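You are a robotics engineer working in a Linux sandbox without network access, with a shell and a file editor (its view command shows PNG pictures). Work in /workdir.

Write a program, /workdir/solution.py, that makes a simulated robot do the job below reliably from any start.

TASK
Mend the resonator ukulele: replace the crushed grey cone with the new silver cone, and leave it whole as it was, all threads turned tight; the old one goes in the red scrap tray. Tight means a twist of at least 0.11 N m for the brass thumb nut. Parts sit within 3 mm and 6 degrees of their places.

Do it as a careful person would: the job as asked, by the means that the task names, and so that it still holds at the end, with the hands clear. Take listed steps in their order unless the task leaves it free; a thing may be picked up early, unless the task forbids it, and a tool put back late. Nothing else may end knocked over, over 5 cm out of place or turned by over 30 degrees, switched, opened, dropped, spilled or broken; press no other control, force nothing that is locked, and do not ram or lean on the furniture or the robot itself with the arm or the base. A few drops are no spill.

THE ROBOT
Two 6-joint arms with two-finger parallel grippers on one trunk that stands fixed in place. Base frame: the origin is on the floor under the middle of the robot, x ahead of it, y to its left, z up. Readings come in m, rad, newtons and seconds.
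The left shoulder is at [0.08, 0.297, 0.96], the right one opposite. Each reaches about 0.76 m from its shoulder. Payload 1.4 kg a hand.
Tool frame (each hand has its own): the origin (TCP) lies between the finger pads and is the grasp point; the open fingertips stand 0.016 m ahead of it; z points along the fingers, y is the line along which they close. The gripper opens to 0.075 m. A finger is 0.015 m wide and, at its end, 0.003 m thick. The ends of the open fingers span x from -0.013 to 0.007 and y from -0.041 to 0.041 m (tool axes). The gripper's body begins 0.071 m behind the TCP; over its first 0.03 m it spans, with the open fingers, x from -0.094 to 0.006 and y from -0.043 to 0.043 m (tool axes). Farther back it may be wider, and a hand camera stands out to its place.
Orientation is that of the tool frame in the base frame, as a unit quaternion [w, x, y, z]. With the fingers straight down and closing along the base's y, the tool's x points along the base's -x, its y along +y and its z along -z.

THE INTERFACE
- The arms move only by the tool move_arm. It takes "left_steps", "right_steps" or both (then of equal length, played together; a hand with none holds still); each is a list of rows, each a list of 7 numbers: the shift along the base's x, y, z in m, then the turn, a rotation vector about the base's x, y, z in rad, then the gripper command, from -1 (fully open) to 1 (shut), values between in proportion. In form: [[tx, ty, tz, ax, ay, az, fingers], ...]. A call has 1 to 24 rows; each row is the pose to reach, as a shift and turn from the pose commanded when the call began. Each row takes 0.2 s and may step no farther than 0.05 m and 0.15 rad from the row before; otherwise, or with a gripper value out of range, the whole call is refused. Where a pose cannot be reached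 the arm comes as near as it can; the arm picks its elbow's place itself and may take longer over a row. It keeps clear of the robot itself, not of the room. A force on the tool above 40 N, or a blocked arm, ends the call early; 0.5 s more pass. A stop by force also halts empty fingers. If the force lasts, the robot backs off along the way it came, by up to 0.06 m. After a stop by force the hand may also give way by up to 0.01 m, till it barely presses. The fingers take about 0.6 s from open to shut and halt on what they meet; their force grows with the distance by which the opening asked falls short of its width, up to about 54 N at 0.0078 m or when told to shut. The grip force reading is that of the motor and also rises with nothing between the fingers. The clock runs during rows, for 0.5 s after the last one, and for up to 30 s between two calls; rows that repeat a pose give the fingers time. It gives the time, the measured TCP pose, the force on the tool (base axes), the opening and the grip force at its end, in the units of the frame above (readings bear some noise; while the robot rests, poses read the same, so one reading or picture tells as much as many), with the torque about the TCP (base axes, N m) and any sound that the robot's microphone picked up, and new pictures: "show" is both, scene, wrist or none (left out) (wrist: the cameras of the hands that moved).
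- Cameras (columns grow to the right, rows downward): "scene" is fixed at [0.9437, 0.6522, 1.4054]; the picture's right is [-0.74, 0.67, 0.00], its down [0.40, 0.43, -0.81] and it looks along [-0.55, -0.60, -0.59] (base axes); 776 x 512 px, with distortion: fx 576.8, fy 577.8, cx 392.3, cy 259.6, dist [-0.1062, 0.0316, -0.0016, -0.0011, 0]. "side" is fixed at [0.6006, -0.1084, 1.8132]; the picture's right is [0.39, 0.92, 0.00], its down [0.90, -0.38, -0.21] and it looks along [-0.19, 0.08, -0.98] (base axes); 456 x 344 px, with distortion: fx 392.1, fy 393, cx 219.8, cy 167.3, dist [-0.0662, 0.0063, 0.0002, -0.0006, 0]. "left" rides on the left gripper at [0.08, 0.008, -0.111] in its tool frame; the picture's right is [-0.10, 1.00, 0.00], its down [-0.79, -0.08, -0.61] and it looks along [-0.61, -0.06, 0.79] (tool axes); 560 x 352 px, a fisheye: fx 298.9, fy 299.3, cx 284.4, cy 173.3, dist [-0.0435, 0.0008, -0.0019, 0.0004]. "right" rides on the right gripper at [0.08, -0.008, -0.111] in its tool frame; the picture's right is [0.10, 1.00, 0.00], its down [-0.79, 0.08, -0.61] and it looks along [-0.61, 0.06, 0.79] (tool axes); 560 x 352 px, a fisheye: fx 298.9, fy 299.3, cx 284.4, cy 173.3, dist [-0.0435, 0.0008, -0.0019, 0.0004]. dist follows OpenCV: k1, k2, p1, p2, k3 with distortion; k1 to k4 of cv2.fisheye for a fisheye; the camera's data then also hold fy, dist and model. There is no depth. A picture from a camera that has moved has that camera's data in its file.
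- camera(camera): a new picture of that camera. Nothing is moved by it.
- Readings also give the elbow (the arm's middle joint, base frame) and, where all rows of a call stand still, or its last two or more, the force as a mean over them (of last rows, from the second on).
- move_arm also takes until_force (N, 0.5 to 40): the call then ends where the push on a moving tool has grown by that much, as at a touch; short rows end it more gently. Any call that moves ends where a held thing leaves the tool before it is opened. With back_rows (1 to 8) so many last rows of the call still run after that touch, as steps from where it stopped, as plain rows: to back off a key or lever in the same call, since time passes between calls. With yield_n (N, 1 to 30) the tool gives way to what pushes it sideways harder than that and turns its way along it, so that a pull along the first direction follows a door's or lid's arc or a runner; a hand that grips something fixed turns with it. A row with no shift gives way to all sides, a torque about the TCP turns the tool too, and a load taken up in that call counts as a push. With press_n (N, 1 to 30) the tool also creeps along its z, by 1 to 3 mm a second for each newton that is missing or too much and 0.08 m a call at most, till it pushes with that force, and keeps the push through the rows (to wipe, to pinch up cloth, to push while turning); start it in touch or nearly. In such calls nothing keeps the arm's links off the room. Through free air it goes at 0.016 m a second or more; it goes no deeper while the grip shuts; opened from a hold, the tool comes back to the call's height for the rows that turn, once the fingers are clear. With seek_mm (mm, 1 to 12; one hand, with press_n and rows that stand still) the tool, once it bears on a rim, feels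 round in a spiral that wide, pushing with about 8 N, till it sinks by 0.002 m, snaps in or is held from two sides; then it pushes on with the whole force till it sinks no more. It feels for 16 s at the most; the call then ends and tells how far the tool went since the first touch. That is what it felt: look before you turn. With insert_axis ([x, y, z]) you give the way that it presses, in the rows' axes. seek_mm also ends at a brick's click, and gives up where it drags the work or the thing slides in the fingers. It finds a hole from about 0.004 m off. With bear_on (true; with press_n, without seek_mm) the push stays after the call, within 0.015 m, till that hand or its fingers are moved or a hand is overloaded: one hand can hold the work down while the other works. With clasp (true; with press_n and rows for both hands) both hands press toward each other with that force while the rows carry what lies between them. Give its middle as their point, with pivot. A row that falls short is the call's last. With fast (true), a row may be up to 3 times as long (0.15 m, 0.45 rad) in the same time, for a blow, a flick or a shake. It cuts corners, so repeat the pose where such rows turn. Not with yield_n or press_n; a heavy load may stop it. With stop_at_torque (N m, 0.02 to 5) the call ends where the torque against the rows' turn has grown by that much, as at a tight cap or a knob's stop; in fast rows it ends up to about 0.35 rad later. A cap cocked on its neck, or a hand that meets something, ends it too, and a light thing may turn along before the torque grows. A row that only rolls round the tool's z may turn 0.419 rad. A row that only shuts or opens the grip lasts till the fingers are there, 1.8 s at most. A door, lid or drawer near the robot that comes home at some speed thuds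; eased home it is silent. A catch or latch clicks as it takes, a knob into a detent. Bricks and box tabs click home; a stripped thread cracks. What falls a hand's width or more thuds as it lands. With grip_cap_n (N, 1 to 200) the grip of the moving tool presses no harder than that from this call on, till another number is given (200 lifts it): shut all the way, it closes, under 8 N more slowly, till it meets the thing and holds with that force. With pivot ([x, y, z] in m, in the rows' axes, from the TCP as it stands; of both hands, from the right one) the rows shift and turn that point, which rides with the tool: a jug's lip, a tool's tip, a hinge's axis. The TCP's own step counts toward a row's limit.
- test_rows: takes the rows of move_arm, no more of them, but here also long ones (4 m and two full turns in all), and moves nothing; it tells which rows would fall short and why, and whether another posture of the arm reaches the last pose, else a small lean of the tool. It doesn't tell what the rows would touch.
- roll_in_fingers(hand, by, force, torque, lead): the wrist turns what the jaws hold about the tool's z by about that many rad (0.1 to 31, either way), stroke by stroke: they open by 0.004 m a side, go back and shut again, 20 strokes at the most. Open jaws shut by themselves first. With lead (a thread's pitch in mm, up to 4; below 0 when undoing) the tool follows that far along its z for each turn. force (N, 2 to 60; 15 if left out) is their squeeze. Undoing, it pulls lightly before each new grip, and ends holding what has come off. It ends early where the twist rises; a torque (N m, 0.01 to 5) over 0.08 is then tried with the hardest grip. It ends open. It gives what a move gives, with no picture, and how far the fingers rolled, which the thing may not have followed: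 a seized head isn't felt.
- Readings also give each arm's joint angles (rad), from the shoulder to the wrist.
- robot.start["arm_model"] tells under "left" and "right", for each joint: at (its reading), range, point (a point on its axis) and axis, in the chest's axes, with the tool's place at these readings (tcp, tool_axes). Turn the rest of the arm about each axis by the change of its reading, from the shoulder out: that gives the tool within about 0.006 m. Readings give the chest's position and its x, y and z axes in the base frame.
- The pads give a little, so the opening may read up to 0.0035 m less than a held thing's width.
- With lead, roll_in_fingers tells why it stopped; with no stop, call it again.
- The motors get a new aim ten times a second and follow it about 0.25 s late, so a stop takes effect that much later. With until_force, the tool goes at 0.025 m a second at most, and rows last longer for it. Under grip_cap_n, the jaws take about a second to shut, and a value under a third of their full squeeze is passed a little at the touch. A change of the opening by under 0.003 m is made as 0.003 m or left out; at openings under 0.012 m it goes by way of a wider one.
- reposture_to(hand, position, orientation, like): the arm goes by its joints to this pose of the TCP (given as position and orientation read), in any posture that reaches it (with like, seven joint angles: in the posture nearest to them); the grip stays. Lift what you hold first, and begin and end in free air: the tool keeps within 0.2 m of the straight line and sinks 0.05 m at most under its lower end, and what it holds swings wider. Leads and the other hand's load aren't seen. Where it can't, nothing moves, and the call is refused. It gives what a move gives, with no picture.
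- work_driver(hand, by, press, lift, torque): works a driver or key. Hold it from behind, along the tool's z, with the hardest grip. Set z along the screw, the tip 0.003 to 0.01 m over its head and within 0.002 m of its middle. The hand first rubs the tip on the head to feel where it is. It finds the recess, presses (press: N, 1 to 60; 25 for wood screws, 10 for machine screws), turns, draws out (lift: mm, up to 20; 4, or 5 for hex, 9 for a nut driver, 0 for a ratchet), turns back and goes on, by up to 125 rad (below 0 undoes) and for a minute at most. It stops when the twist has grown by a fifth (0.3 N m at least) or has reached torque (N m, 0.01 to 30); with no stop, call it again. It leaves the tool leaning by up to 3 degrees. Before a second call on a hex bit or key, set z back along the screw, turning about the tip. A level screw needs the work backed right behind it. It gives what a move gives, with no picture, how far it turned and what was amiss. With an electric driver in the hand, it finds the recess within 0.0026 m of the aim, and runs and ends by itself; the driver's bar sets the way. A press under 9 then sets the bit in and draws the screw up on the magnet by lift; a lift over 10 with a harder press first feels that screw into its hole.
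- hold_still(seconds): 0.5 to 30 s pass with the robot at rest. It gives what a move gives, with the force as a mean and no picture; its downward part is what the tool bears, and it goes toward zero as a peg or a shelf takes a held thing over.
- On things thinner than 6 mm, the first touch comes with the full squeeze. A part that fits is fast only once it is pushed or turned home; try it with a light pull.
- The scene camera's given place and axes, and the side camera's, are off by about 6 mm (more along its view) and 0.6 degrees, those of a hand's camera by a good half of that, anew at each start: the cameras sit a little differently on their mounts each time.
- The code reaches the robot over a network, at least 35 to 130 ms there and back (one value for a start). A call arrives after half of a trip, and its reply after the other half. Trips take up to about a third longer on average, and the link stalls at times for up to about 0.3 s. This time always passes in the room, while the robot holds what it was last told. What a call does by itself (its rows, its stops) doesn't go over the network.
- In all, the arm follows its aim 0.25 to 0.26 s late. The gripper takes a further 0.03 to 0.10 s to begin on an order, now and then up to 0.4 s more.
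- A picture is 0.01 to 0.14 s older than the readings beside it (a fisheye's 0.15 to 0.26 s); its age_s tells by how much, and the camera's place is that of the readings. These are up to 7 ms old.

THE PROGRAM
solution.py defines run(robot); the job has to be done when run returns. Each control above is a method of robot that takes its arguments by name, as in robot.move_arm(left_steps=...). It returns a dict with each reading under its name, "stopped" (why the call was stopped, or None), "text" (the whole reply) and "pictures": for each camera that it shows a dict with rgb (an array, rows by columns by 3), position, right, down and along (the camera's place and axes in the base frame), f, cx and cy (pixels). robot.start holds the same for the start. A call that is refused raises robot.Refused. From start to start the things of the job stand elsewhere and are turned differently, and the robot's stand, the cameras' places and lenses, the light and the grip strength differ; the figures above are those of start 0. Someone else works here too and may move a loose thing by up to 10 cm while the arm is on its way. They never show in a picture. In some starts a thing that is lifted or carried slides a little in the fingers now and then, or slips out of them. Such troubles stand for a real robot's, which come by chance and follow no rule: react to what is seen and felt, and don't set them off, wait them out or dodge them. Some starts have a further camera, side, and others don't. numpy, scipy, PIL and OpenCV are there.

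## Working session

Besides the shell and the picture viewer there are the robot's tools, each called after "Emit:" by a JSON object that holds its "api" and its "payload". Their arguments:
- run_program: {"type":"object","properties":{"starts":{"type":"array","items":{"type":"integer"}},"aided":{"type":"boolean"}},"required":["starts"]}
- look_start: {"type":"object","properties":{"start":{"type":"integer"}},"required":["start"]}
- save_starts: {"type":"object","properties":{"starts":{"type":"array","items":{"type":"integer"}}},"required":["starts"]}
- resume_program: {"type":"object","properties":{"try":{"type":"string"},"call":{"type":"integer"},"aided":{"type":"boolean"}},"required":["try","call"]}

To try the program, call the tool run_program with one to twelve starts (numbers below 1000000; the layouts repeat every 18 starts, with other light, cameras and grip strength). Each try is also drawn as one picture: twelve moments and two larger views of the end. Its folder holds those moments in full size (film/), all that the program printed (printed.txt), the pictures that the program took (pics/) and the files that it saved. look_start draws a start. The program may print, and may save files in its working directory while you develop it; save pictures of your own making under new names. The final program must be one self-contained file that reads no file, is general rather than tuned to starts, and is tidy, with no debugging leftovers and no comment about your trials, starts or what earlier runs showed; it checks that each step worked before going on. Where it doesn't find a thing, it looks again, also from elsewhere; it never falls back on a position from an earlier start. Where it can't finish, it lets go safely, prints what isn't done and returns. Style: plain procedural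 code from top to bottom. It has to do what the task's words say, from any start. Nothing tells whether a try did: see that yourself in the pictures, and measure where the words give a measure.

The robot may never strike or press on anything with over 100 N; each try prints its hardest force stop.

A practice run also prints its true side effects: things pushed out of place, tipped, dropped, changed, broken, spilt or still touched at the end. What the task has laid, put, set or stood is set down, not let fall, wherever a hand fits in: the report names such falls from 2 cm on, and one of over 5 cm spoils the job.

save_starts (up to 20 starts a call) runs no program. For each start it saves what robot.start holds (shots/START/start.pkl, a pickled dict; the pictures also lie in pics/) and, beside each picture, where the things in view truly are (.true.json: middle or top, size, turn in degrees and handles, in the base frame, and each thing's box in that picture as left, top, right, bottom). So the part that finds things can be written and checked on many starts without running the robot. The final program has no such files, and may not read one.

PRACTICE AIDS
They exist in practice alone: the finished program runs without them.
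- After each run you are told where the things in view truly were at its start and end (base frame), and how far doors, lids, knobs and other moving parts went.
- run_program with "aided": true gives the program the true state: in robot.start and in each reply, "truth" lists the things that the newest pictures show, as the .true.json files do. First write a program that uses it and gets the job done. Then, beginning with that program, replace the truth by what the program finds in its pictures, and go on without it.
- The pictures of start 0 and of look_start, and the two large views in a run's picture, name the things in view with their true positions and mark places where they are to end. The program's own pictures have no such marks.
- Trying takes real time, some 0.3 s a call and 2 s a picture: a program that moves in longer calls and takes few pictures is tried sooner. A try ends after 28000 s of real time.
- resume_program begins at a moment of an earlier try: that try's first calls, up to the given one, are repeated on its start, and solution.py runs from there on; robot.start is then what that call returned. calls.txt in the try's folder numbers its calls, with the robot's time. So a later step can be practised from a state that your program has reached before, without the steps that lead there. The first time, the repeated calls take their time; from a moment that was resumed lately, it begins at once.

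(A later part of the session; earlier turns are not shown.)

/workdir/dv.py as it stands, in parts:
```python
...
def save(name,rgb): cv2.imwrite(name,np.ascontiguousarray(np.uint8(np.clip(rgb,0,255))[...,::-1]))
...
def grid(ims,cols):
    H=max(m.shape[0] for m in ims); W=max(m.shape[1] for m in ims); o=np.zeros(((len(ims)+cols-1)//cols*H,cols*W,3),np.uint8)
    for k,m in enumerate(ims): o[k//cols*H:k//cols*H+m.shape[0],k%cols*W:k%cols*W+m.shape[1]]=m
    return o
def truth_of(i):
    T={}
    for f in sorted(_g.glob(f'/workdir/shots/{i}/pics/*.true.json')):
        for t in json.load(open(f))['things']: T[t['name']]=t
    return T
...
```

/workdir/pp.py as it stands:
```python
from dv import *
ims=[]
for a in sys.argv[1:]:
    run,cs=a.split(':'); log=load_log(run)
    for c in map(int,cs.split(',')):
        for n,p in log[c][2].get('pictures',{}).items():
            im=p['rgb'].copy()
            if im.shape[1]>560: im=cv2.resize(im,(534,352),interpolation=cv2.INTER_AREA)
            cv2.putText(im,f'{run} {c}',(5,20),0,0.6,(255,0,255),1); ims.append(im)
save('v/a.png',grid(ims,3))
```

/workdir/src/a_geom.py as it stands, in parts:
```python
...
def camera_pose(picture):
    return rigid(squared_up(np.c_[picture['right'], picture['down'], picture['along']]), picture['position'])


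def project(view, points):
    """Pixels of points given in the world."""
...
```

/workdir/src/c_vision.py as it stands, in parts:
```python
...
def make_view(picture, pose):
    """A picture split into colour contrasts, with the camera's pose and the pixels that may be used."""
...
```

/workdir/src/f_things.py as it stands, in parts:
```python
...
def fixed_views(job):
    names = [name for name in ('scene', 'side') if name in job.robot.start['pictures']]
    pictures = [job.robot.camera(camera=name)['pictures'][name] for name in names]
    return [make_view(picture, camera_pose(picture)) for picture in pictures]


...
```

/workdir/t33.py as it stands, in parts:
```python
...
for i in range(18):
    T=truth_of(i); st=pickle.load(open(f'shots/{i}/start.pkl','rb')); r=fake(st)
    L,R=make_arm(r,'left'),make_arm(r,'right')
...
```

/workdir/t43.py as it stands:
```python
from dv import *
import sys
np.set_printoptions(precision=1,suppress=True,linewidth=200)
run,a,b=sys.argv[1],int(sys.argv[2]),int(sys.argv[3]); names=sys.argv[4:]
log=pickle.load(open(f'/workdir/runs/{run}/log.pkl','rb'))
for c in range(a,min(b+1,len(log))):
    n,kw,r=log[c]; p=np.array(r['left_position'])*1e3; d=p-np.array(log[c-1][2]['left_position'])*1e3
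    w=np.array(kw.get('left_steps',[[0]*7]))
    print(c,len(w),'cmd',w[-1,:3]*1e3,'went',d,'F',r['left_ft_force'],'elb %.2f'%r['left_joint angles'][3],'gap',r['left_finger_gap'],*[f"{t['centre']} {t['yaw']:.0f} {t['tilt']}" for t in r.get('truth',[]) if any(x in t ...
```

Emit:
{"api": "run_program", "payload": {"starts": [10,4,7,1,12], "aided": true}}

```text
start 10: the program ran to its end; ended at 521 s after 213 calls; force stops 0; side effects: none; picture: runs/026_start10/film.png
truly, at the start (base frame, m): teal resonator ukulele body middle [0.366, 0.102, 0.774], turned -74.0 degrees; new silver cone middle [0.325, 0.389, 0.758], turned -98.0 degrees; round wooden bridge middle [0.356, 0.138, 0.813], turned -74.0 degrees; silver cover plate middle [0.356, 0.138, 0.813], turned -74.0 degrees; brass thumb nut middle [0.332, 0.22, 0.805], turned -74.0 degrees; brass thumb nut middle [0.434, 0.104, 0.805], turned -74.0 degrees; brass thumb nut middle [0.309, 0.067, 0.805], turned -74.0 degrees; crushed grey cone middle [0.356, 0.138, 0.792], turned -74.0 degrees; scrap top [0.345, -0.202, 0.744], turned -89.0 degrees; red scrap tray middle [0.345, -0.202, 0.754], turned -89.0 degrees; polishing cloth middle [0.544, 0.43, 0.76], its own corners [[0.553, 0.39, 0.741], [0.618, 0.45, 0.741], [0.565, 0.371, 0.765], [0.422, 0.464, 0.741]], 22% lying open; brass baseplate middle [0.5, -0.202, 0.747], turned -90.0 degrees; wound coil middle [0.585, -0.192, 0.746], turned -90.0 degrees
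truly, at the end (base frame, m): teal resonator ukulele body middle [0.367, 0.102, 0.774], turned -74.0 degrees; new silver cone middle [0.357, 0.137, 0.792], turned -148.0 degrees; round wooden bridge middle [0.503, 0.089, 0.748], turned -115.0 degrees; silver cover plate middle [0.528, 0.274, 0.755], turned -92.0 degrees; brass thumb nut middle [0.403, 0.265, 0.744], turned 126.0 degrees; brass thumb nut middle [0.507, 0.146, 0.744], turned -180.0 degrees; brass thumb nut middle [0.415, 0.328, 0.744], turned -88.0 degrees; crushed grey cone middle [0.34, -0.202, 0.762], turned -107.0 degrees; scrap top [0.345, -0.202, 0.744], turned -89.0 degrees; steel pole piece middle [0.484, -0.491, 0.759], turned -90.0 degrees; steel pole piece middle [0.484, -0.525, 0.759], turned -90.0 degrees; steel pole piece middle [0.484, -0.559, 0.759], turned -90.0 degrees; steel pole piece middle [0.484, -0.593, 0.759], turned -90.0 degrees; steel pole piece middle [0.52, -0.491, 0.759], turned -90.0 degrees; pole block middle [0.502, -0.542, 0.747], turned -90.0 degrees; brass baseplate middle [0.5, -0.202, 0.747], turned -90.0 degrees
  #161 t427 TROUBLE the bridge cannot be taken where it is to go
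  #177 t457 TROUBLE the bridge cannot be taken where it is to go
  #193 t487 TROUBLE the bridge cannot be taken where it is to go
  #209 t517 TROUBLE the bridge cannot be taken where it is to go
GAVE UP the bridge cannot be taken where it is to go

start 4: the program ran to its end; ended at 770 s after 308 calls; force stops 0; side effects: ck cloth was pushed out of place; picture: runs/026_start4/film.png
truly, at the start (base frame, m): teal resonator ukulele body middle [0.451, 0.112, 0.774], turned -98.0 degrees; new silver cone middle [0.49, 0.363, 0.759], turned -90.0 degrees; round wooden bridge middle [0.456, 0.149, 0.813], turned -98.0 degrees; silver cover plate middle [0.456, 0.149, 0.813], turned -98.0 degrees; brass thumb nut middle [0.468, 0.234, 0.805], turned -98.0 degrees; brass thumb nut middle [0.513, 0.086, 0.805], turned -98.0 degrees; brass thumb nut middle [0.384, 0.104, 0.805], turned -98.0 degrees; crushed grey cone middle [0.456, 0.149, 0.792], turned -98.0 degrees; scrap top [0.424, -0.226, 0.744], turned -80.0 degrees; red scrap tray middle [0.424, -0.226, 0.754], turned -80.0 degrees; brass baseplate middle [0.6, -0.202, 0.747], turned -90.0 degrees
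truly, at the end (base frame, m): teal resonator ukulele body middle [0.452, 0.112, 0.774], turned -98.0 degrees; new silver cone middle [0.457, 0.149, 0.792], turned -120.0 degrees; round wooden bridge middle [0.457, 0.149, 0.813], turned -97.0 degrees; silver cover plate middle [0.458, 0.148, 0.813], turned -98.0 degrees; brass thumb nut middle [0.469, 0.233, 0.805], turned 136.0 degrees; brass thumb nut middle [0.514, 0.086, 0.805], turned -40.0 degrees; brass thumb nut middle [0.385, 0.104, 0.805], turned -119.0 degrees; crushed grey cone middle [0.42, -0.229, 0.762], turned -136.0 degrees; scrap top [0.424, -0.226, 0.744], turned -80.0 degrees; red scrap tray middle [0.424, -0.226, 0.754], turned -80.0 degrees; steel pole piece middle [0.584, -0.491, 0.759], turned -90.0 degrees; steel pole piece middle [0.584, -0.525, 0.759], turned -90.0 degrees; polishing cloth middle [0.573, 0.306, 0.758], its own corners [[0.589, 0.332, 0.741], [0.658, 0.408, 0.741], [0.566, 0.344, 0.745], [0.491, 0.262, 0.761]], 26% lying open; steel pole piece middle [0.584, -0.559, 0.759], turned -90.0 degrees; steel pole piece middle [0.584, -0.593, 0.759], turned -90.0 degrees; pole block middle [0.602, -0.542, 0.747], turned -90.0 degrees
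END call 308 t 770.3 real 1975

start 7: the program ran to its end; ended at 597 s after 253 calls; force stops 0; side effects: none; picture: runs/026_start7/film.png
truly, at the start (base frame, m): teal resonator ukulele body middle [0.556, 0.111, 0.774], turned -89.0 degrees; new silver cone middle [0.463, 0.346, 0.758], turned -93.0 degrees; round wooden bridge middle [0.556, 0.149, 0.813], turned -89.0 degrees; silver cover plate middle [0.556, 0.149, 0.813], turned -89.0 degrees; brass thumb nut middle [0.555, 0.234, 0.805], turned -89.0 degrees; brass thumb nut middle [0.621, 0.095, 0.805], turned -89.0 degrees; brass thumb nut middle [0.491, 0.094, 0.805], turned -89.0 degrees; crushed grey cone middle [0.556, 0.149, 0.792], turned -89.0 degrees; scrap top [0.416, -0.256, 0.744], turned -97.0 degrees; red scrap tray middle [0.416, -0.256, 0.754], turned -97.0 degrees; brass baseplate middle [0.6, -0.202, 0.747], turned -90.0 degrees
truly, at the end (base frame, m): teal resonator ukulele body middle [0.557, 0.112, 0.774], turned -89.0 degrees; new silver cone middle [0.465, 0.35, 0.758], turned -98.0 degrees; round wooden bridge middle [0.391, 0.235, 0.748], turned -101.0 degrees; silver cover plate middle [0.355, 0.035, 0.755], turned -132.0 degrees; brass thumb nut middle [0.454, 0.235, 0.744], turned 63.0 degrees; brass thumb nut middle [0.425, 0.15, 0.744], turned 98.0 degrees; brass thumb nut middle [0.425, 0.19, 0.744], turned -152.0 degrees; crushed grey cone middle [0.407, -0.257, 0.762], turned -132.0 degrees; scrap top [0.416, -0.256, 0.744], turned -97.0 degrees; polishing cloth middle [0.644, 0.43, 0.76], its own corners [[0.653, 0.39, 0.741], [0.718, 0.45, 0.741], [0.665, 0.371, 0.765], [0.522, 0.464, 0.741]], 22% lying open; red scrap tray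 middle [0.416, -0.256, 0.754], turned -97.0 degrees; steel pole piece middle [0.584, -0.491, 0.759], turned -90.0 degrees; brass baseplate middle [0.6, -0.202, 0.747], turned -90.0 degrees; steel pole piece middle [0.584, -0.525, 0.759], turned -90.0 degrees; steel pole piece middle [0.584, -0.559, 0.759], turned -90.0 degrees; wax tin middle [0.84, 0.393, 0.76], turned -90.0 degrees
  #198 t508 TROUBLE the new cone does not go into its seat
  #202 t512 TROUBLE the arm did not get where it was sent
  #228 t556 TROUBLE the fingers missed the new cone
  #249 t592 TROUBLE the fingers missed the new cone
GAVE UP the fingers missed the new cone

start 1: the program ran to its end; ended at 847 s after 334 calls; force stops 0; side effects: ck cloth was pushed out of place; picture: runs/026_start1/film.png
truly, at the start (base frame, m): teal resonator ukulele body middle [0.485, 0.203, 0.774], turned -64.0 degrees; new silver cone middle [0.229, 0.313, 0.759], turned -42.0 degrees; round wooden bridge middle [0.468, 0.237, 0.813], turned -64.0 degrees; silver cover plate middle [0.468, 0.236, 0.813], turned -64.0 degrees; brass thumb nut middle [0.431, 0.313, 0.805], turned -64.0 degrees; brass thumb nut middle [0.55, 0.216, 0.805], turned -64.0 degrees; brass thumb nut middle [0.433, 0.159, 0.805], turned -64.0 degrees; crushed grey cone middle [0.468, 0.236, 0.792], turned -64.0 degrees; scrap top [0.603, -0.118, 0.744], turned -41.0 degrees; polishing cloth middle [0.293, 0.477, 0.76], its own corners [[0.328, 0.454, 0.741], [0.331, 0.543, 0.741], [0.35, 0.45, 0.765], [0.182, 0.414, 0.741]], 22% lying open; wax tin middle [0.458, 0.589, 0.76], turned -45.0 degrees; white spray cap middle [0.398, 0.649, 0.759], turned -45.0 degrees; red scrap tray middle [0.603, -0.118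, 0.754], turned -41.0 degrees; lemon oil middle [0.521, 0.645, 0.778], turned -45.0 degrees; black tone knob middle [0.117, 0.643, 0.756], turned -45.0 degrees; knurled cap nut middle [0.163, 0.686, 0.754], turned -45.0 degrees
truly, at the end (base frame, m): teal resonator ukulele body middle [0.486, 0.203, 0.774], turned -64.0 degrees; new silver cone middle [0.47, 0.236, 0.792], turned 20.0 degrees; round wooden bridge middle [0.471, 0.236, 0.813], turned -63.0 degrees; silver cover plate middle [0.468, 0.237, 0.813], turned -63.0 degrees; brass thumb nut middle [0.431, 0.313, 0.805], turned -48.0 degrees; brass thumb nut middle [0.552, 0.217, 0.805], turned -36.0 degrees; brass thumb nut middle [0.435, 0.159, 0.805], turned 61.0 degrees; crushed grey cone middle [0.598, -0.115, 0.762], turned -93.0 degrees; scrap top [0.603, -0.118, 0.744], turned -41.0 degrees; polishing cloth middle [0.349, 0.36, 0.759], its own corners [[0.334, 0.397, 0.741], [0.313, 0.487, 0.741], [0.409, 0.38, 0.75], [0.349, 0.225, 0.808]], 24% lying open; white spray cap middle [0.398, 0.649, 0.759], turned -45.0 degrees; black tone knob middle [0.117, 0.643, 0.756], turned -45.0 degrees; wax tin middle [0.458, 0.589, 0.76], turned -45.0 degrees; knurled cap nut middle [0.163, 0.686, 0.754], turned -45.0 degrees; knurled cap nut middle [0.205, 0.728, 0.754], turned -45.0 degrees; gold volume knob middle [0.076, 0.684, 0.756], turned -45.0 degrees
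END call 334 t 846.5 real 2037

start 12: the program ran to its end; ended at 1304 s after 496 calls; force stops 0; side effects: none; picture: runs/026_start12/film.png
truly, at the start (base frame, m): teal resonator ukulele body middle [0.451, 0.112, 0.774], turned -55.0 degrees; new silver cone middle [0.238, 0.243, 0.759], turned -45.0 degrees; round wooden bridge middle [0.429, 0.143, 0.813], turned -55.0 degrees; silver cover plate middle [0.429, 0.143, 0.813], turned -55.0 degrees; brass thumb nut middle [0.38, 0.212, 0.805], turned -55.0 degrees; brass thumb nut middle [0.514, 0.135, 0.805], turned -55.0 degrees; brass thumb nut middle [0.408, 0.06, 0.805], turned -55.0 degrees; crushed grey cone middle [0.429, 0.143, 0.792], turned -55.0 degrees; scrap top [0.593, -0.19, 0.744], turned -60.0 degrees; polishing cloth middle [0.293, 0.406, 0.76], its own corners [[0.328, 0.383, 0.741], [0.331, 0.473, 0.741], [0.35, 0.379, 0.765], [0.182, 0.344, 0.741]], 22% lying open; red scrap tray middle [0.593, -0.19, 0.754], turned -60.0 degrees
truly, at the end (base frame, m): teal resonator ukulele body middle [0.453, 0.111, 0.774], turned -55.0 degrees; new silver cone middle [0.432, 0.141, 0.792], turned 10.0 degrees; round wooden bridge middle [0.431, 0.141, 0.813], turned -56.0 degrees; silver cover plate middle [0.433, 0.142, 0.813], turned -55.0 degrees; brass thumb nut middle [0.383, 0.212, 0.805], turned -157.0 degrees; brass thumb nut middle [0.516, 0.134, 0.805], turned 89.0 degrees; brass thumb nut middle [0.409, 0.06, 0.805], turned 1.0 degrees; crushed grey cone middle [0.585, -0.186, 0.762], turned -93.0 degrees; scrap top [0.593, -0.19, 0.744], turned -60.0 degrees; polishing cloth middle [0.293, 0.406, 0.76], its own corners [[0.328, 0.383, 0.741],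 [0.331, 0.473, 0.741], [0.35, 0.379, 0.765], [0.182, 0.345, 0.741]], 22% lying open; white spray cap middle [0.398, 0.578, 0.759], turned -45.0 degrees; wax tin middle [0.458, 0.518, 0.76], turned -45.0 degrees; polish spray middle [0.458, 0.638, 0.791], turned -45.0 degrees; lemon oil middle [0.521, 0.575, 0.778], turned -45.0 degrees; wooden care box middle [0.486, 0.602, 0.755], turned -45.0 degrees
  #299 t780 TROUBLE the thumb nut does not go into its seat
  #359 t935 TROUBLE the thumb nut does not go into its seat
END call 496 t 1303.8 real 3425
```

```bash
cd /workdir; W=120 ./nt 026_start7 7 | grep -v "sight\|grip" | head -42; grep -n "shut new\|shut bridge" runs/026_start{1,4,12,10}/notes.txt | cut -c1-100
```

```text
STEP 7 seat the new cone call 172 t 463.9 real 1160
  #177 t474 shut new cone 0.0222 40.0 [ 0.1 -1.   1.  -0.  -0.1  0. ]
  #178 t476 held new cone 0.77 101 [ 0.2 -0.3  0.1  0.1 -0.1 -0. ]
  #179 t479 held new cone 0.63 83 [-0.1  0.1  0.2  0.1 -0.1 -0. ]
  #181 t481 held new cone 0.68 89 [ 0.1  0.1  0.1  0.   0.1 -0. ]
  #182 t483 OFF [1.5, -0.1, 0.1] [-0.7  1.2 30.9  0.1  0.1  0.1]
  #183 t484 OFF [1.0, -0.7, -0.1] [-0.3  0.3 25.2  0.  -0.  -0.2]
  #184 t485 OFF [1.5, -1.1, 0.0] [-0.3  0.3 25.3  0.  -0.1 -0.2]
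  #185 t486 OFF [0.7, -0.6, 1.8] [ 1.  -1.4 24.2 -0.3 -0.4  0. ]
  #186 t492 OFF [-2.8, 0.1, -0.1] [ 0.3  0.2 20.6 -0.1 -0.3  0.3]
  #187 t494 OFF [-7.0, 3.2, 21.5] [ 0.3  1.8 14.9 -0.  -0.1  0.9]
  #188 t497 held new cone 0.67 83 [ -0.5  -4.3   0.5 -12.5   0.9  -0.1]
  #189 t499 REPLY None ["left hand out of reach, approached as far as the arm can: row 3 (row 3: the arm can't take that
  #189 t499 OFF [-0.8, 0.4, -0.2] [-2.2  1.6 25.5 -1.7  0.1  0.2]
  #190 t500 REPLY None ["left hand out of reach, approached as far as the arm can: row 1 (row 1: the arm can't take that
  #190 t500 OFF [-0.1, -0.5, 0.3] [-2.5  2.4 28.8 -1.8  0.   0.2]
  #191 t501 REPLY None ["left hand out of reach, approached as far as the arm can: row 1 (row 1: the arm can't take that
  #191 t501 OFF [-1.2, 0.4, -0.7] [-2.4  5.8 25.5 -0.8  0.   0. ]
  #192 t502 REPLY None ["left hand out of reach, approached as far as the arm can: row 1 (row 1: the arm can't take that
  #192 t502 OFF [-0.6, 0.8, 0.6] [-2.3  6.3 25.2 -0.9 -0.  -0. ]
  #193 t503 REPLY None ["left hand out of reach, approached as far as the arm can: row 4 (row 4: the arm can't take that
  #193 t503 held new cone 0.77 98 [-0.1 -0.9  0.2  0.4 -0.3 -0. ]
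  #194 t504 REPLY None ["left hand out of reach, approached as far as the arm can: row 1 (row 1: the arm can't take that
  #194 t504 OFF [-0.2, -1.4, 0.1] [-2.3  7.  32.4 -0.4 -0.4 -0. ]
  #195 t505 REPLY None ["left hand out of reach, approached as far as the arm can: row 1 (row 1: the arm can't take that
  #195 t505 OFF [0.2, 0.5, -0.3] [-2.3  6.1 33.1 -0.7 -0.4 -0. ]
  #196 t506 REPLY None ["left hand out of reach, approached as far as the arm can: row 1 (row 1: the arm can't take that
  #196 t506 OFF [-0.7, 0.0, 0.0] [-2.3  5.6 33.6 -0.9 -0.4 -0. ]
  #197 t507 REPLY None ["left hand out of reach, approached as far as the arm can: row 1 (row 1: the arm can't take that
  #197 t507 OFF [-1.0, 0.3, 0.5] [-2.2  7.  27.4 -0.2 -0.4 -0.1]
  #198 t508 held new cone 0.74 94 [ 0.1  0.1  0.1  0.  -0.1  0. ]
  #198 t508 TROUBLE the new cone does not go into its seat
  #199 t509 REPLY None ["left hand out of reach, approached as far as the arm can: row 1 (row 1: the arm can't take that
  #199 t509 let go: the arm did not get where it was sent
  #200 t510 REPLY None ["left hand out of reach, approached as far as the arm can: row 2 (row 2: the arm can't take that
  #200 t510 let go: the arm did not get where it was sent
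  #201 t511 REPLY None ["left hand out of reach, approached as far as the arm can: row 2 (row 2: the arm can't take that
  #201 t511 let go: the arm did not get where it was sent
  #202 t512 REPLY None ["left hand out of reach, approached as far as the arm can: row 1 (row 1: the arm can't take that
  #202 t512 TROUBLE the arm did not get where it was sent
  #203 t513 REPLY None ["left hand out of reach, approached as far as the arm can: row 2 (row 2: the arm can't take that
  #203 t513 let go: there is no place in reach for the new cone
runs/026_start1/notes.txt:107:  #139 t405 shut bridge 0.0029 53.4 [-0.3 -0.6 -0.4 -0.  -0.1  0. ]
runs/026_start1/notes.txt:139:  #165 t457 shut new cone 0.0226 53.2 [-0.1 -0.  -0.   0.4  0.4 -0.1]
runs/026_start1/notes.txt:164:  #183 t489 shut bridge 0.0029 53.9 [-1.1  0.9 -0.4  0.1 -0.5 -0.1]
runs/026_start4/notes.txt:99:  #122 t359 shut bridge 0.0028 49.7 [-1.  -0.5 -0.6  0.1  0.   0.2]
runs/026_start4/notes.txt:139:  #157 t435 shut new cone 0.0221 50.0 [ 0.2 -0.   0.8  0.2  0.2  0.1]
runs/026_start4/notes.txt:162:  #173 t460 shut bridge 0.0028 50.1 [-0.8  0.8 -0.7  0.2 -0.2  0.1]
runs/026_start12/notes.txt:102:  #132 t379 shut bridge 0.0027 54.1 [-0.8  0.3 -0.3 -0.  -0.  -0. ]
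runs/026_start12/notes.txt:141:  #167 t459 shut new cone 0.0224 53.0 [-0.6  1.1  0.   0.1  0.   0.3]
runs/026_start12/notes.txt:169:  #187 t495 shut bridge 0.003 54.3 [-0.1 -0.8 -0.6  0.   0.4 -0.1]
runs/026_start10/notes.txt:99:  #122 t355 shut bridge 0.0029 58.7 [ 0.2 -0.3 -0.8  0.   0.1 -0. ]
runs/026_start10/notes.txt:132:  #149 t407 shut new cone 0.0224 57.7 [ 0.  -0.8  0.   0.1  0.3  0.1]
```

```bash
cd /workdir; W=120 ./nt 026_start12 11 11 | grep "OFF\|shut\|TROUB\|swing\|TRUE" | cut -c1-110 | head -36
```

```text
  #260 t664 swing 10 -112 112
  #260 t664 grip left thumb nut swing 0 tilt 10 [502.8 137.9 804.9  -0.    0.1 -55.4]
  #261 t668 grip left thumb nut swing 0 tilt 10 [502.8 137.9 804.9  -0.    0.1 -55.4]
  #265 t673 shut thumb nut 0.0141 43.0 [ 0.6  0.5  1.2 -0.1 -0.2 -0. ]
        TRUE nut [0.382, 0.212, 0.805] -158.0  0.8 | nut [0.398, -0.012, 0.758] 69.0 1 0.754 | nut [0.346, 0.0
  #270 t681 OFF [2.4, -0.6, 0.0] [ 0.   1.7  5.4  0.4 -0.1  0.2]
  #271 t682 OFF [-0.8, -0.7, -0.6] [ 0.4 -2.  10.3 -0.3 -0.  -0.1]
  #272 t683 OFF [-0.7, 0.7, 0.1] [ 0.5  0.6  4.8  0.3 -0.  -0.1]
  #273 t684 OFF [2.2, -0.5, 5.4] [ 0.5  0.5  4.5  0.3  0.  -0.1]
  #274 t690 OFF [0.3, -0.5, 3.2] [ 1.  -0.1  4.5  0.1  0.2 -0. ]
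  #275 t695 OFF [-0.4, 0.0, 6.0] [ 0.9 -0.2  4.6  0.3 -0.  -0.1]
  #276 t700 OFF [-0.8, 0.2, 5.9] [ 0.6 -0.3  4.6  0.4 -0.1 -0.1]
  #277 t706 OFF [-3.2, 0.8, 4.2] [ 0.4 -0.5  4.5  0.5 -0.2 -0.1]
  #278 t711 OFF [-1.6, 0.2, 6.4] [ 0.3 -0.5  4.7  0.3 -0.2 -0.1]
  #280 t714 OFF [0.0, -0.6, -0.9] [-0.5  2.8  7.5  1.   0.1  0.5]
  #281 t716 OFF [1.0, -0.6, -0.2] [-0.4 -0.2  6.7  0.1  0.1  0.2]
  #282 t717 OFF [2.0, -0.7, -0.5] [-0.3 -0.5  5.6 -0.1 -0.  -0.1]
  #283 t718 OFF [2.7, -0.6, 4.7] [-0.2 -0.4  4.7 -0.3 -0.1 -0. ]
  #284 t723 OFF [-3.4, 0.5, 0.9] [ 1.2 -2.9  5.  -0.9  0.1 -0.3]
  #285 t729 OFF [1.0, -0.3, 7.8] [ 0.9 -2.8  4.8 -1.2 -0.3 -0.4]
  #286 t734 OFF [1.3, 0.2, 7.3] [ 0.8 -2.2  4.8 -1.4 -0.2 -0.3]
  #287 t739 OFF [-1.9, 1.1, 1.5] [ 0.6 -1.3  4.9 -1.6 -0.4 -0.3]
  #288 t744 OFF [-2.2, 0.7, 5.6] [ 0.5 -1.   4.6 -1.6 -0.5 -0.3]
  #290 t748 OFF [-3.0, 1.1, -1.6] [-0.7 -1.  12.3 -0.4 -0.2  0.2]
  #291 t749 OFF [0.4, -0.6, 0.6] [-0.6  1.   6.8  0.3 -0.2  0.2]
  #292 t750 OFF [1.1, -0.2, 3.4] [-0.4  0.3  4.6 -0.  -0.1 -0. ]
  #293 t752 OFF [1.4, -1.2, 8.2] [-0.3  0.3  4.5 -0.3  0.  -0. ]
  #294 t757 OFF [-2.6, 0.7, 2.4] [-0.1  0.1  4.7 -0.6  0.6  0.1]
  #295 t762 OFF [-2.8, 1.7, 5.1] [ 0.1 -0.1  4.6 -0.5  0.5  0.1]
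  #296 t767 OFF [1.4, -0.3, 7.3] [ 0.3 -0.4  4.4 -0.9  0.4  0.1]
  #297 t773 OFF [0.2, -0.2, 8.3] [ 0.5 -0.4  4.4 -0.8  0.3  0.1]
  #298 t778 OFF [-1.1, 0.7, 4.9] [ 0.7 -0.4  4.5 -0.8  0.1  0.1]
  #299 t780 TROUBLE the thumb nut does not go into its seat
        TRUE nut [0.382, 0.212, 0.805] -157.0  0.8 | nut [0.406, 0.282, 0.744] 50.0  0.74 | nut [0.346, 0.025,
  #320 t819 grip left cover plate swing 58 tilt 10 [514. 348. 740.   0.   0.   0.]
        TRUE cone [0.431, 0.142, 0.792] 11.0  0.774 | plate [0.431, 0.142, 0.813] -55.0  0.798 | cone [0.585, 
```

```bash
cd /workdir; python3 pp.py 026_start7:184,186,187 026_start1:162,166,167 026_start4:154,158,159; python3 t43.py 026_start7 181 188 "new silver" body | cut -c1-170
```

```text
181 3 cmd [  0.1  -0.  -21.4] went [  0.3   1.6 -20.9] F [0.1, 0.2, 0.7] elb 1.03 gap 0.0222 [0.557, 0.112, 0.774] -89 0 [0.556, 0.149, 0.845] -117 1
182 3 cmd [  1.6   0.6 -22.1] went [  0.   -0.5 -22.2] F [1.5, -0.1, 0.1] elb 1.11 gap 0.0222 [0.557, 0.112, 0.774] -89 0 [0.556, 0.149, 0.822] -117 0
183 3 cmd [ 1.3  0.5 -2.9] went [ 1.4  0.6 -4.9] F [1.0, -0.7, -0.1] elb 1.12 gap 0.0222 [0.557, 0.112, 0.774] -89 0 [0.557, 0.149, 0.817] -117 0
184 3 cmd [0.3 0.3 1.3] went [ 0.1 -0.1  0.3] F [1.5, -1.1, 0.0] elb 1.12 gap 0.0222 [0.557, 0.112, 0.774] -89 0 [0.557, 0.149, 0.817] -117 0
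185 3 cmd [ 0.4  0.3 -6.3] went [ 0.9 -0.1 -2.3] F [0.7, -0.6, 1.8] elb 1.12 gap 0.0223 [0.557, 0.112, 0.774] -89 0 [0.559, 0.149, 0.816] -117 1
186 23 cmd [-1.2 -0.2 -0.5] went [-1.   0.  -3.1] F [-2.8, 0.1, -0.1] elb 1.14 gap 0.0222 [0.557, 0.112, 0.774] -89 0 [0.558, 0.149, 0.812] -119 6
187 7 cmd [ -2.2  -1.6 -24.6] went [ -2.7  -1.  -10. ] F [-7.0, 3.2, 21.5] elb 1.17 gap 0.0222 [0.557, 0.112, 0.774] -89 0 [0.557, 0.149, 0.807] -119 12
188 14 cmd [-2.8 -1.  34.8] went [-1.9 -0.9 18.6] F [-0.6, -0.3, 0.0] elb 1.12 gap 0.0222 [0.557, 0.112, 0.774] -89 0 [0.554, 0.148, 0.821] -120 11
```

View /workdir/v/a.png

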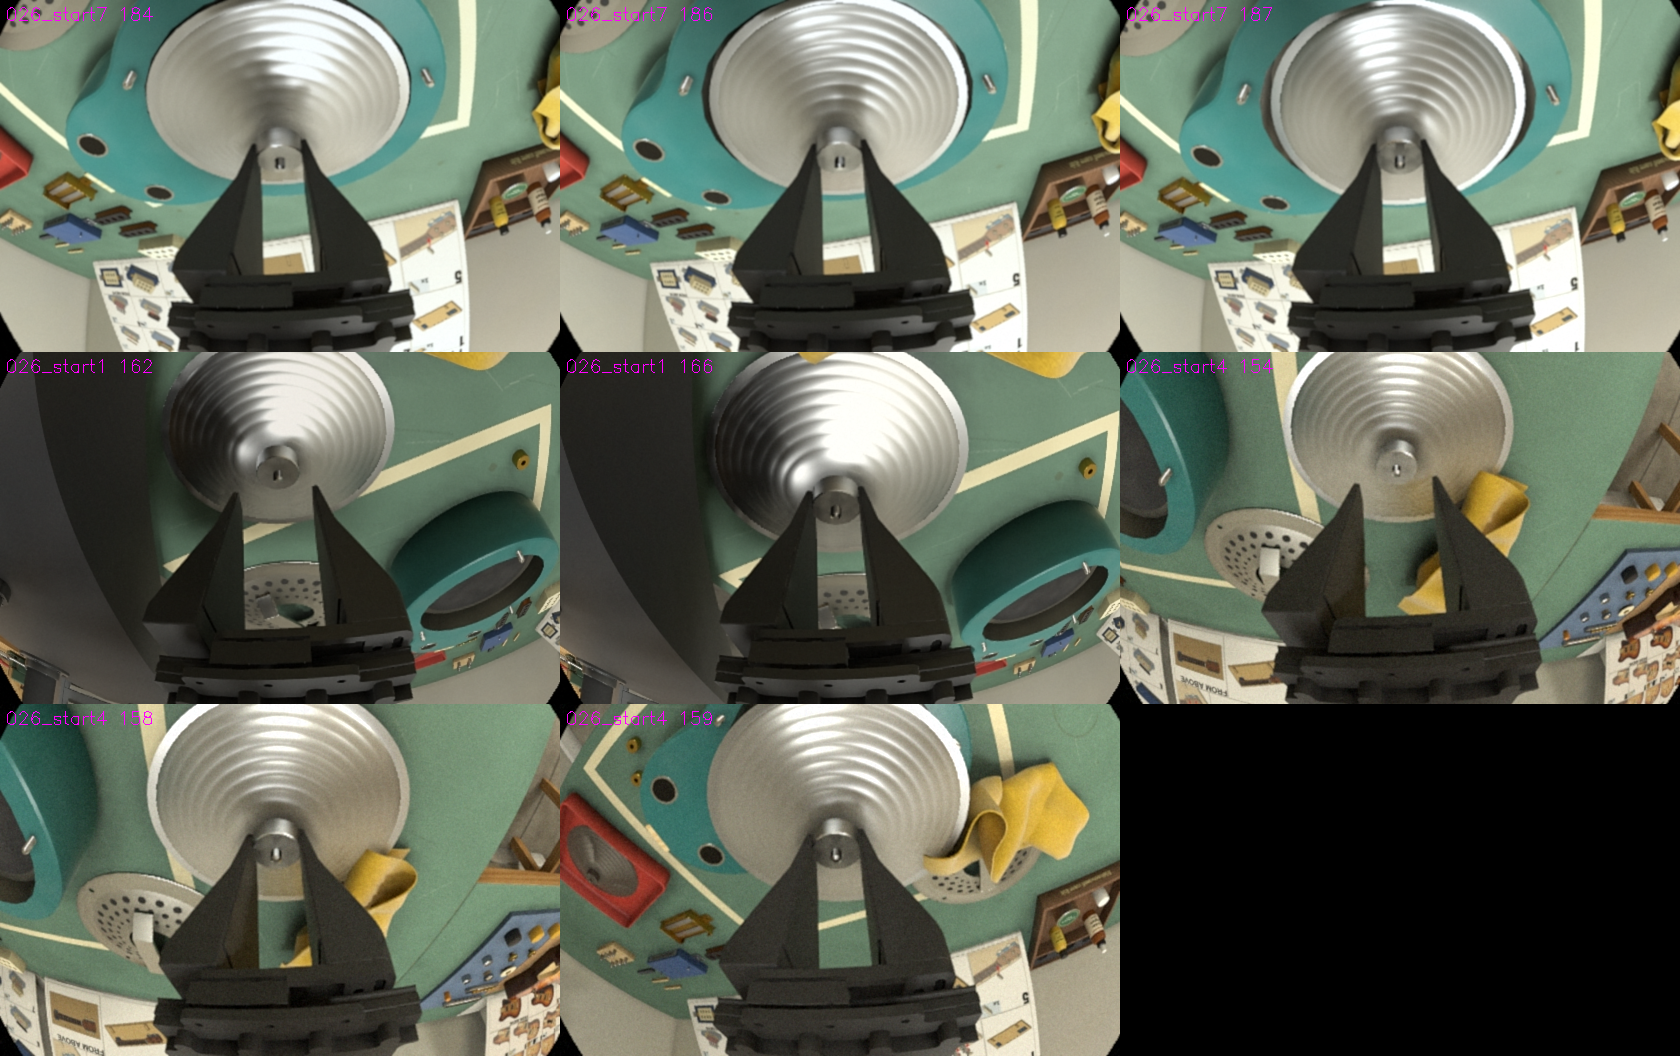

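```bash
cd /workdir; cat > t46.py <<'E'
from dv import *
ims=[]
for i in range(18):
    T=truth_of(i); c=np.array(T['new silver cone']['centre']); cl=T.get('polishing cloth')
    st=pickle.load(open(f'shots/{i}/start.pkl','rb')); p=st['pictures']['scene']; v=make_view(p,camera_pose(p))
    u=project(v,c).astype(int); im=cv2.copyMakeBorder(p['rgb'],200,200,200,200,0)[200+u[1]-55:200+u[1]+85,200+u[0]-80:200+u[0]+80]
    im=cv2.resize(im,None,fx=1.7,fy=1.7,interpolation=cv2.INTER_CUBIC); cv2.putText(im,str(i),(5,20),0,0.7,(255,0,255),2); ims.append(im)
    if cl:
        k=next(v for n,v in cl.items() if 'corner' in n); print(i,c,T['new silver cone']['tilt'],[ (int(norm((np.array(q)-c)[:2])*1e3),int(np.degrees(np.arctan2(*(np.array(q)-c)[1::-1])))) for q in k])
    else: print(i,c,'no cloth')
save('v/a.png',grid(ims,6))
E
python3 t46.py
```

```text
0 [0.528 0.403 0.758] no cloth
1 [0.229 0.313 0.759] 1 [(67, 112), (243, 54), (272, 69), (111, 114)]
2 [0.311 0.325 0.758] 0 [(137, 44), (321, 13), (352, 24), (177, 51)]
3 [0.311 0.375 0.758] 0 [(108, 25), (313, 4), (334, 17), (142, 38)]
4 [0.49  0.363 0.759] no cloth
5 [0.49  0.363 0.759] 1 [(61, 72), (236, 9), (264, 24), (105, 72)]
6 [0.267 0.285 0.759] 1 [(62, 117), (235, 54), (264, 69), (106, 117)]
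7 [0.463 0.346 0.758] no cloth
8 [0.34  0.413 0.759] 1 [(61, 72), (236, 9), (264, 24), (105, 72)]
9 [0.423 0.374 0.758] no cloth
10 [0.325 0.389 0.758] 0 [(90, 21), (298, 2), (317, 15), (122, 37)]
11 [0.39  0.363 0.759] 1 [(61, 72), (236, 9), (264, 24), (105, 72)]
12 [0.238 0.243 0.759] 1 [(71, 119), (237, 56), (268, 71), (115, 119)]
13 [0.324 0.266 0.758] 0 [(75, 101), (259, 54), (287, 68), (118, 107)]
14 [0.49  0.363 0.759] 1 [(61, 72), (236, 9), (264, 24), (105, 72)]
15 [0.49  0.363 0.759] 1 [(61, 72), (236, 9), (264, 24), (105, 72)]
16 [0.256 0.408 0.758] no cloth
17 [0.231 0.32  0.759] 1 [(61, 116), (236, 54), (264, 69), (106, 117)]
```

View /workdir/v/a.png

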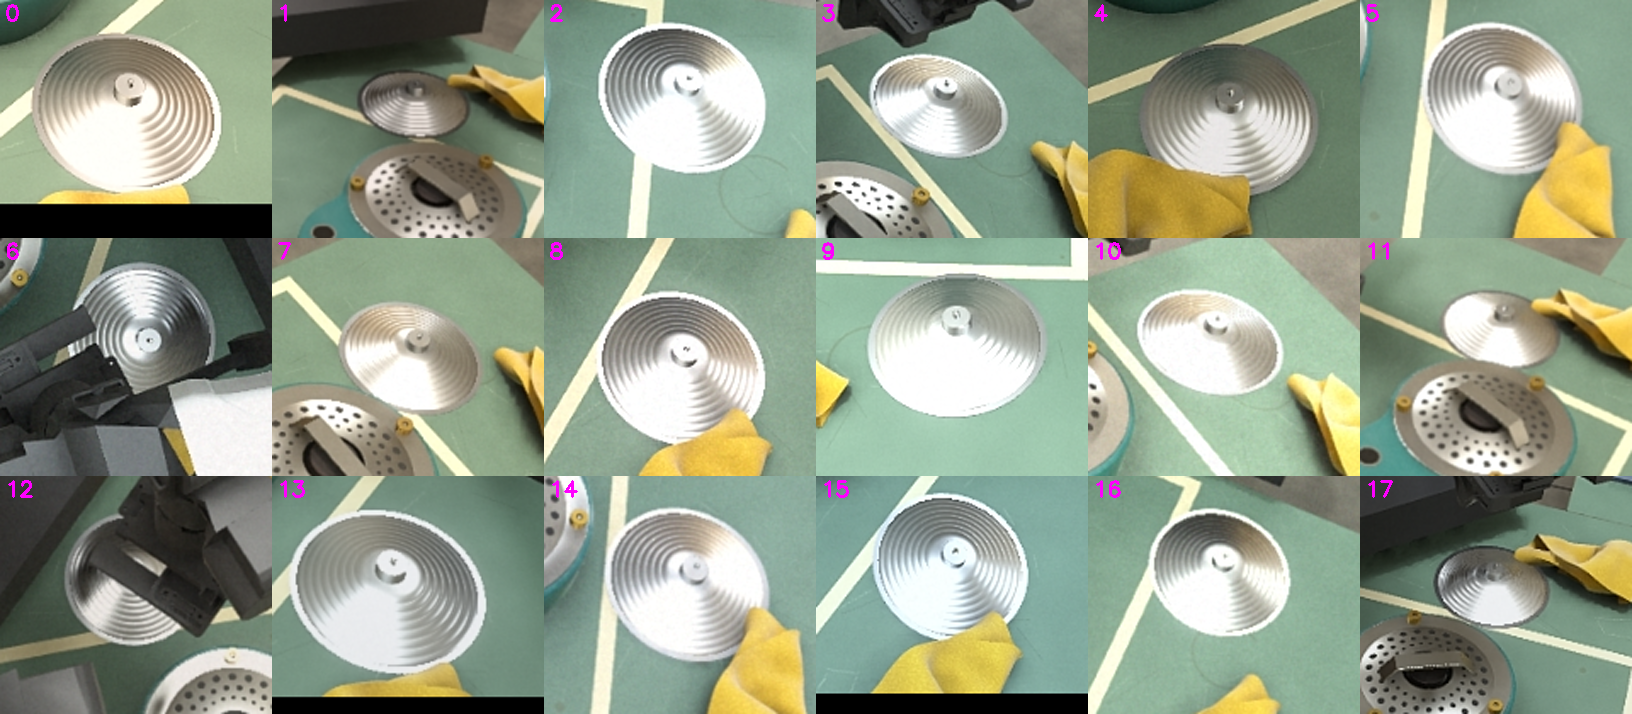

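```bash
cd /workdir; for s in 1 4 12; do echo == $s; ./nt 026_start$s 7 12 | grep "OFF\|STEP\|seated\|tighten\|nut height\|spun" | grep -v TRUE | awk '/^STEP/{printf "\n%s %s: ", $1,$2; n=0; next} /OFF/{n++; if(n>3){gsub(/[][,]/," "); printf "(F%s %s %s %s) ", $6,$7,$8,$9}; next} /seated/{gsub(/[][,]/," "); printf "seated %s %s %s %s", $(NF-6),$(NF-5),$(NF-4),$(NF-3); next} /tighten/{printf "T%s%s ", $4, substr($5,1,1); next} /nut height/{printf "H%s ", $NF; next} /spun/{printf "S%s ", $4}' | cut -c1-420; echo; done; ./nt 026_start10 5 8 | grep "grip\|STEP" | head
```

```text
== 1

STEP 7: (F3.6 -0.5 -0.2 22.5) (F0.0 -0.1 1.3 19.4) (F3.9 -0.1 -0.5 0.9) seated 0.66 0.7 0.9 0.
STEP 8: (F0.0 0.6 0.3 1.1) (F2.6 0.8 0.4 -0.3) seated 0.97 0.7 0. -0.6
STEP 9: (F-2.0 -0.5 0.2 4.5) (F6.8 -0.7 -0.7 1.2) seated 0.96 -0.7 -0.3 1.1
STEP 10: (F-0.3 -0.6 0.1 1.2) (F2.3 -0.4 1.1 -1.) S10 T3.1F T3.1F T0.09T T0.13T H2.5 
STEP 11: (F1.8 0.3 -0.6 1.8) (F0.2 -0.6 -1.2 2.2) (F-0.3 -1.3 -2.9 3.8) (F1.1 1.9 -0.8 2.5) (F0.6 0.5 -1.1 2.5) (F3.0 1.2 0.2 2.4) (F-1.1 0. 0.4 11.4) (F-0.4 -0.2 0.8 10.) (F-0.3 -0.2 1.2 5.7) (F-1.3 -0.4 0.4 -0.9) (F2.5 -0.3 0.6 -1.2) S11 T0.34T T0.39T H2.7 
STEP 12: (F-0.7 0.4 -0.5 0.7) (F1.4 0.4 -0.4 -0.7) S10 T0.14T T0.14T H2.0 

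== 4

STEP 7: (F0.1 -0.8 0.2 19.2) (F8.1 -0.2 -0.2 0.7) seated 0.62 0.6 0.6 0.
STEP 8: (F-0.5 -0.5 -0.6 1.) (F5.0 -0.5 -0.8 -0.5) seated 0.93 -0.5 -1. -0.9
STEP 9: (F-1.6 -0.3 -0.1 5.3) (F9.6 -0.3 -0.3 0.1) seated 0.92 -0.4 -0.1 0.6
STEP 10: (F-0.1 0.3 -0.6 1.4) (F0.1 -0.3 -0.3 -1.1) S10 T0.07T T0.06T H0.1 
STEP 11: (F0.6 -0.7 -0.4 1.1) (F0.0 -0.6 -0.5 1.) S10 T0.33T T0.35T H1.4 
STEP 12: (F-0.6 0.2 0.2 1.6) (F-1.8 0.6 0.6 -0.8) (F4.8 0.5 0.7 -0.9) S10 T0.07T T0.04T H0.4 

== 12

STEP 7: (F0.9 0.8 -0.3 21.3) (F0.3 -0.3 -0.1 18.4) (F4.6 -0.1 -0.4 1.1) seated 0.62 1. 0.1 0.
STEP 8: (F1.1 -0. 0.2 -0.2) (F5.8 -0.1 0.2 -0.7) seated 0.98 -0.3 -0.4 -0.9
STEP 9: (F-1.0 0.2 0.1 7.7) (F-2.9 0.4 -0.1 4.6) (F5.9 0.6 0.4 0.6) seated 0.94 0.7 0.3 0.7
STEP 10: (F0.5 -0.4 -2.1 2.9) (F0.2 -1.8 -1.5 2.5) (F1.5 0.4 -1.3 2.2) (F3.2 1.4 -1.1 2.2) (F3.6 1. -1. 2.1) (F1.1 -1.9 1.3 1.9) (F0.6 -0.6 1.3 12.6) (F0.3 1.3 -0.3 5.8) (F-0.2 0.9 -0.8 5.2) (F1.9 0.6 0.5 1.2) (F3.5 -0.4 0.4 -1.3) S10 T0.11T T0.17T H0.3 
STEP 11: (F5.4 0.5 0.5 4.5) (F3.2 1. -0.1 4.5) (F6.0 0.9 -0.2 4.6) (F5.9 0.6 -0.3 4.6) (F4.2 0.4 -0.5 4.5) (F6.4 0.3 -0.5 4.7) (F-0.9 -0.5 2.8 7.5) (F-0.2 -0.4 -0.2 6.7) (F-0.5 -0.3 -0.5 5.6) (F4.7 -0.2 -0.4 4.7) (F0.9 1.2 -2.9 5.) (F7.8 0.9 -2.8 4.8) (F7.3 0.8 -2.2 4.8) (F1.5 0.6 -1.3 4.9) (F5.6 0.5 -1. 4.6) (F-1.6 -0.7 -1. 12.3) (F0.6 -0.6 1. 6.8) (F3.4 -0.4 0.3 4.6) (F8.2 -0.3 0.3 4.5) (F2.4 -0.1 0.1 4.7) (F5.1 0.
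STEP 12: (F2.6 -0.1 -0.5 3.7) (F0.0 -0.4 -2.5 3.8) (F4.7 -0.7 -2.4 3.7) (F3.7 -0.8 -2.4 3.6) (F4.1 -0.6 -2. 3.6) (F2.3 -0.6 -1.7 3.5) (F-1.1 -0.6 -0.1 11.5) (F-0.4 -0.6 0.8 7.4) (F-0.2 -0.2 -0.2 4.9) (F5.8 -0.1 -0.1 3.3) (F0.4 1.8 -3. 3.4) (F2.3 -0.2 -2.6 3.3) (F1.7 1.7 -0.8 3.4) (F3.7 1. -0.5 3.4) (F3.1 0.5 -0.1 3.4) (F0.8 -1.2 -0.4 12.5) (F0.1 -1.1 0.9 7.8) (F-0.4 0. 0. 4.5) (F4.5 0.1 -0.6 3.2) (F1.9 -0. -2.1 3.3) 

STEP 5 take off the bridge call 117 t 347.2 real 796
  #117 t347 grip left bridge swing 45 tilt 10 [498.  92. 740.   0.   0.   0.]
  #118 t350 grip left bridge swing 45 tilt 10 [498.  92. 740.   0.   0.   0.]
STEP 6 lay the crushed cone in the tray call 127 t 364.4 real 840
  #127 t364 grip left crushed cone swing 0 tilt 30 [ 329.4 -204.3  744.     0.     0.     3. ]
  #127 t364 grip right crushed cone swing 0 tilt 20 [ 329.1 -214.2  744.     0.     0.     3. ]
  #129 t369 grip left crushed cone swing 0 tilt 30 [ 333.3 -201.3  751.8   -0.6   -0.6    1.3]
  #130 t373 grip left crushed cone swing 0 tilt 30 [ 333.3 -201.3  751.8   -0.6   -0.6    1.3]
STEP 7 seat the new cone call 144 t 396.4 real 907
  #144 t396 grip left new cone swing 0 tilt 10 [350.7 138.9 773.9  -0.3  -0.  -74.2]
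```

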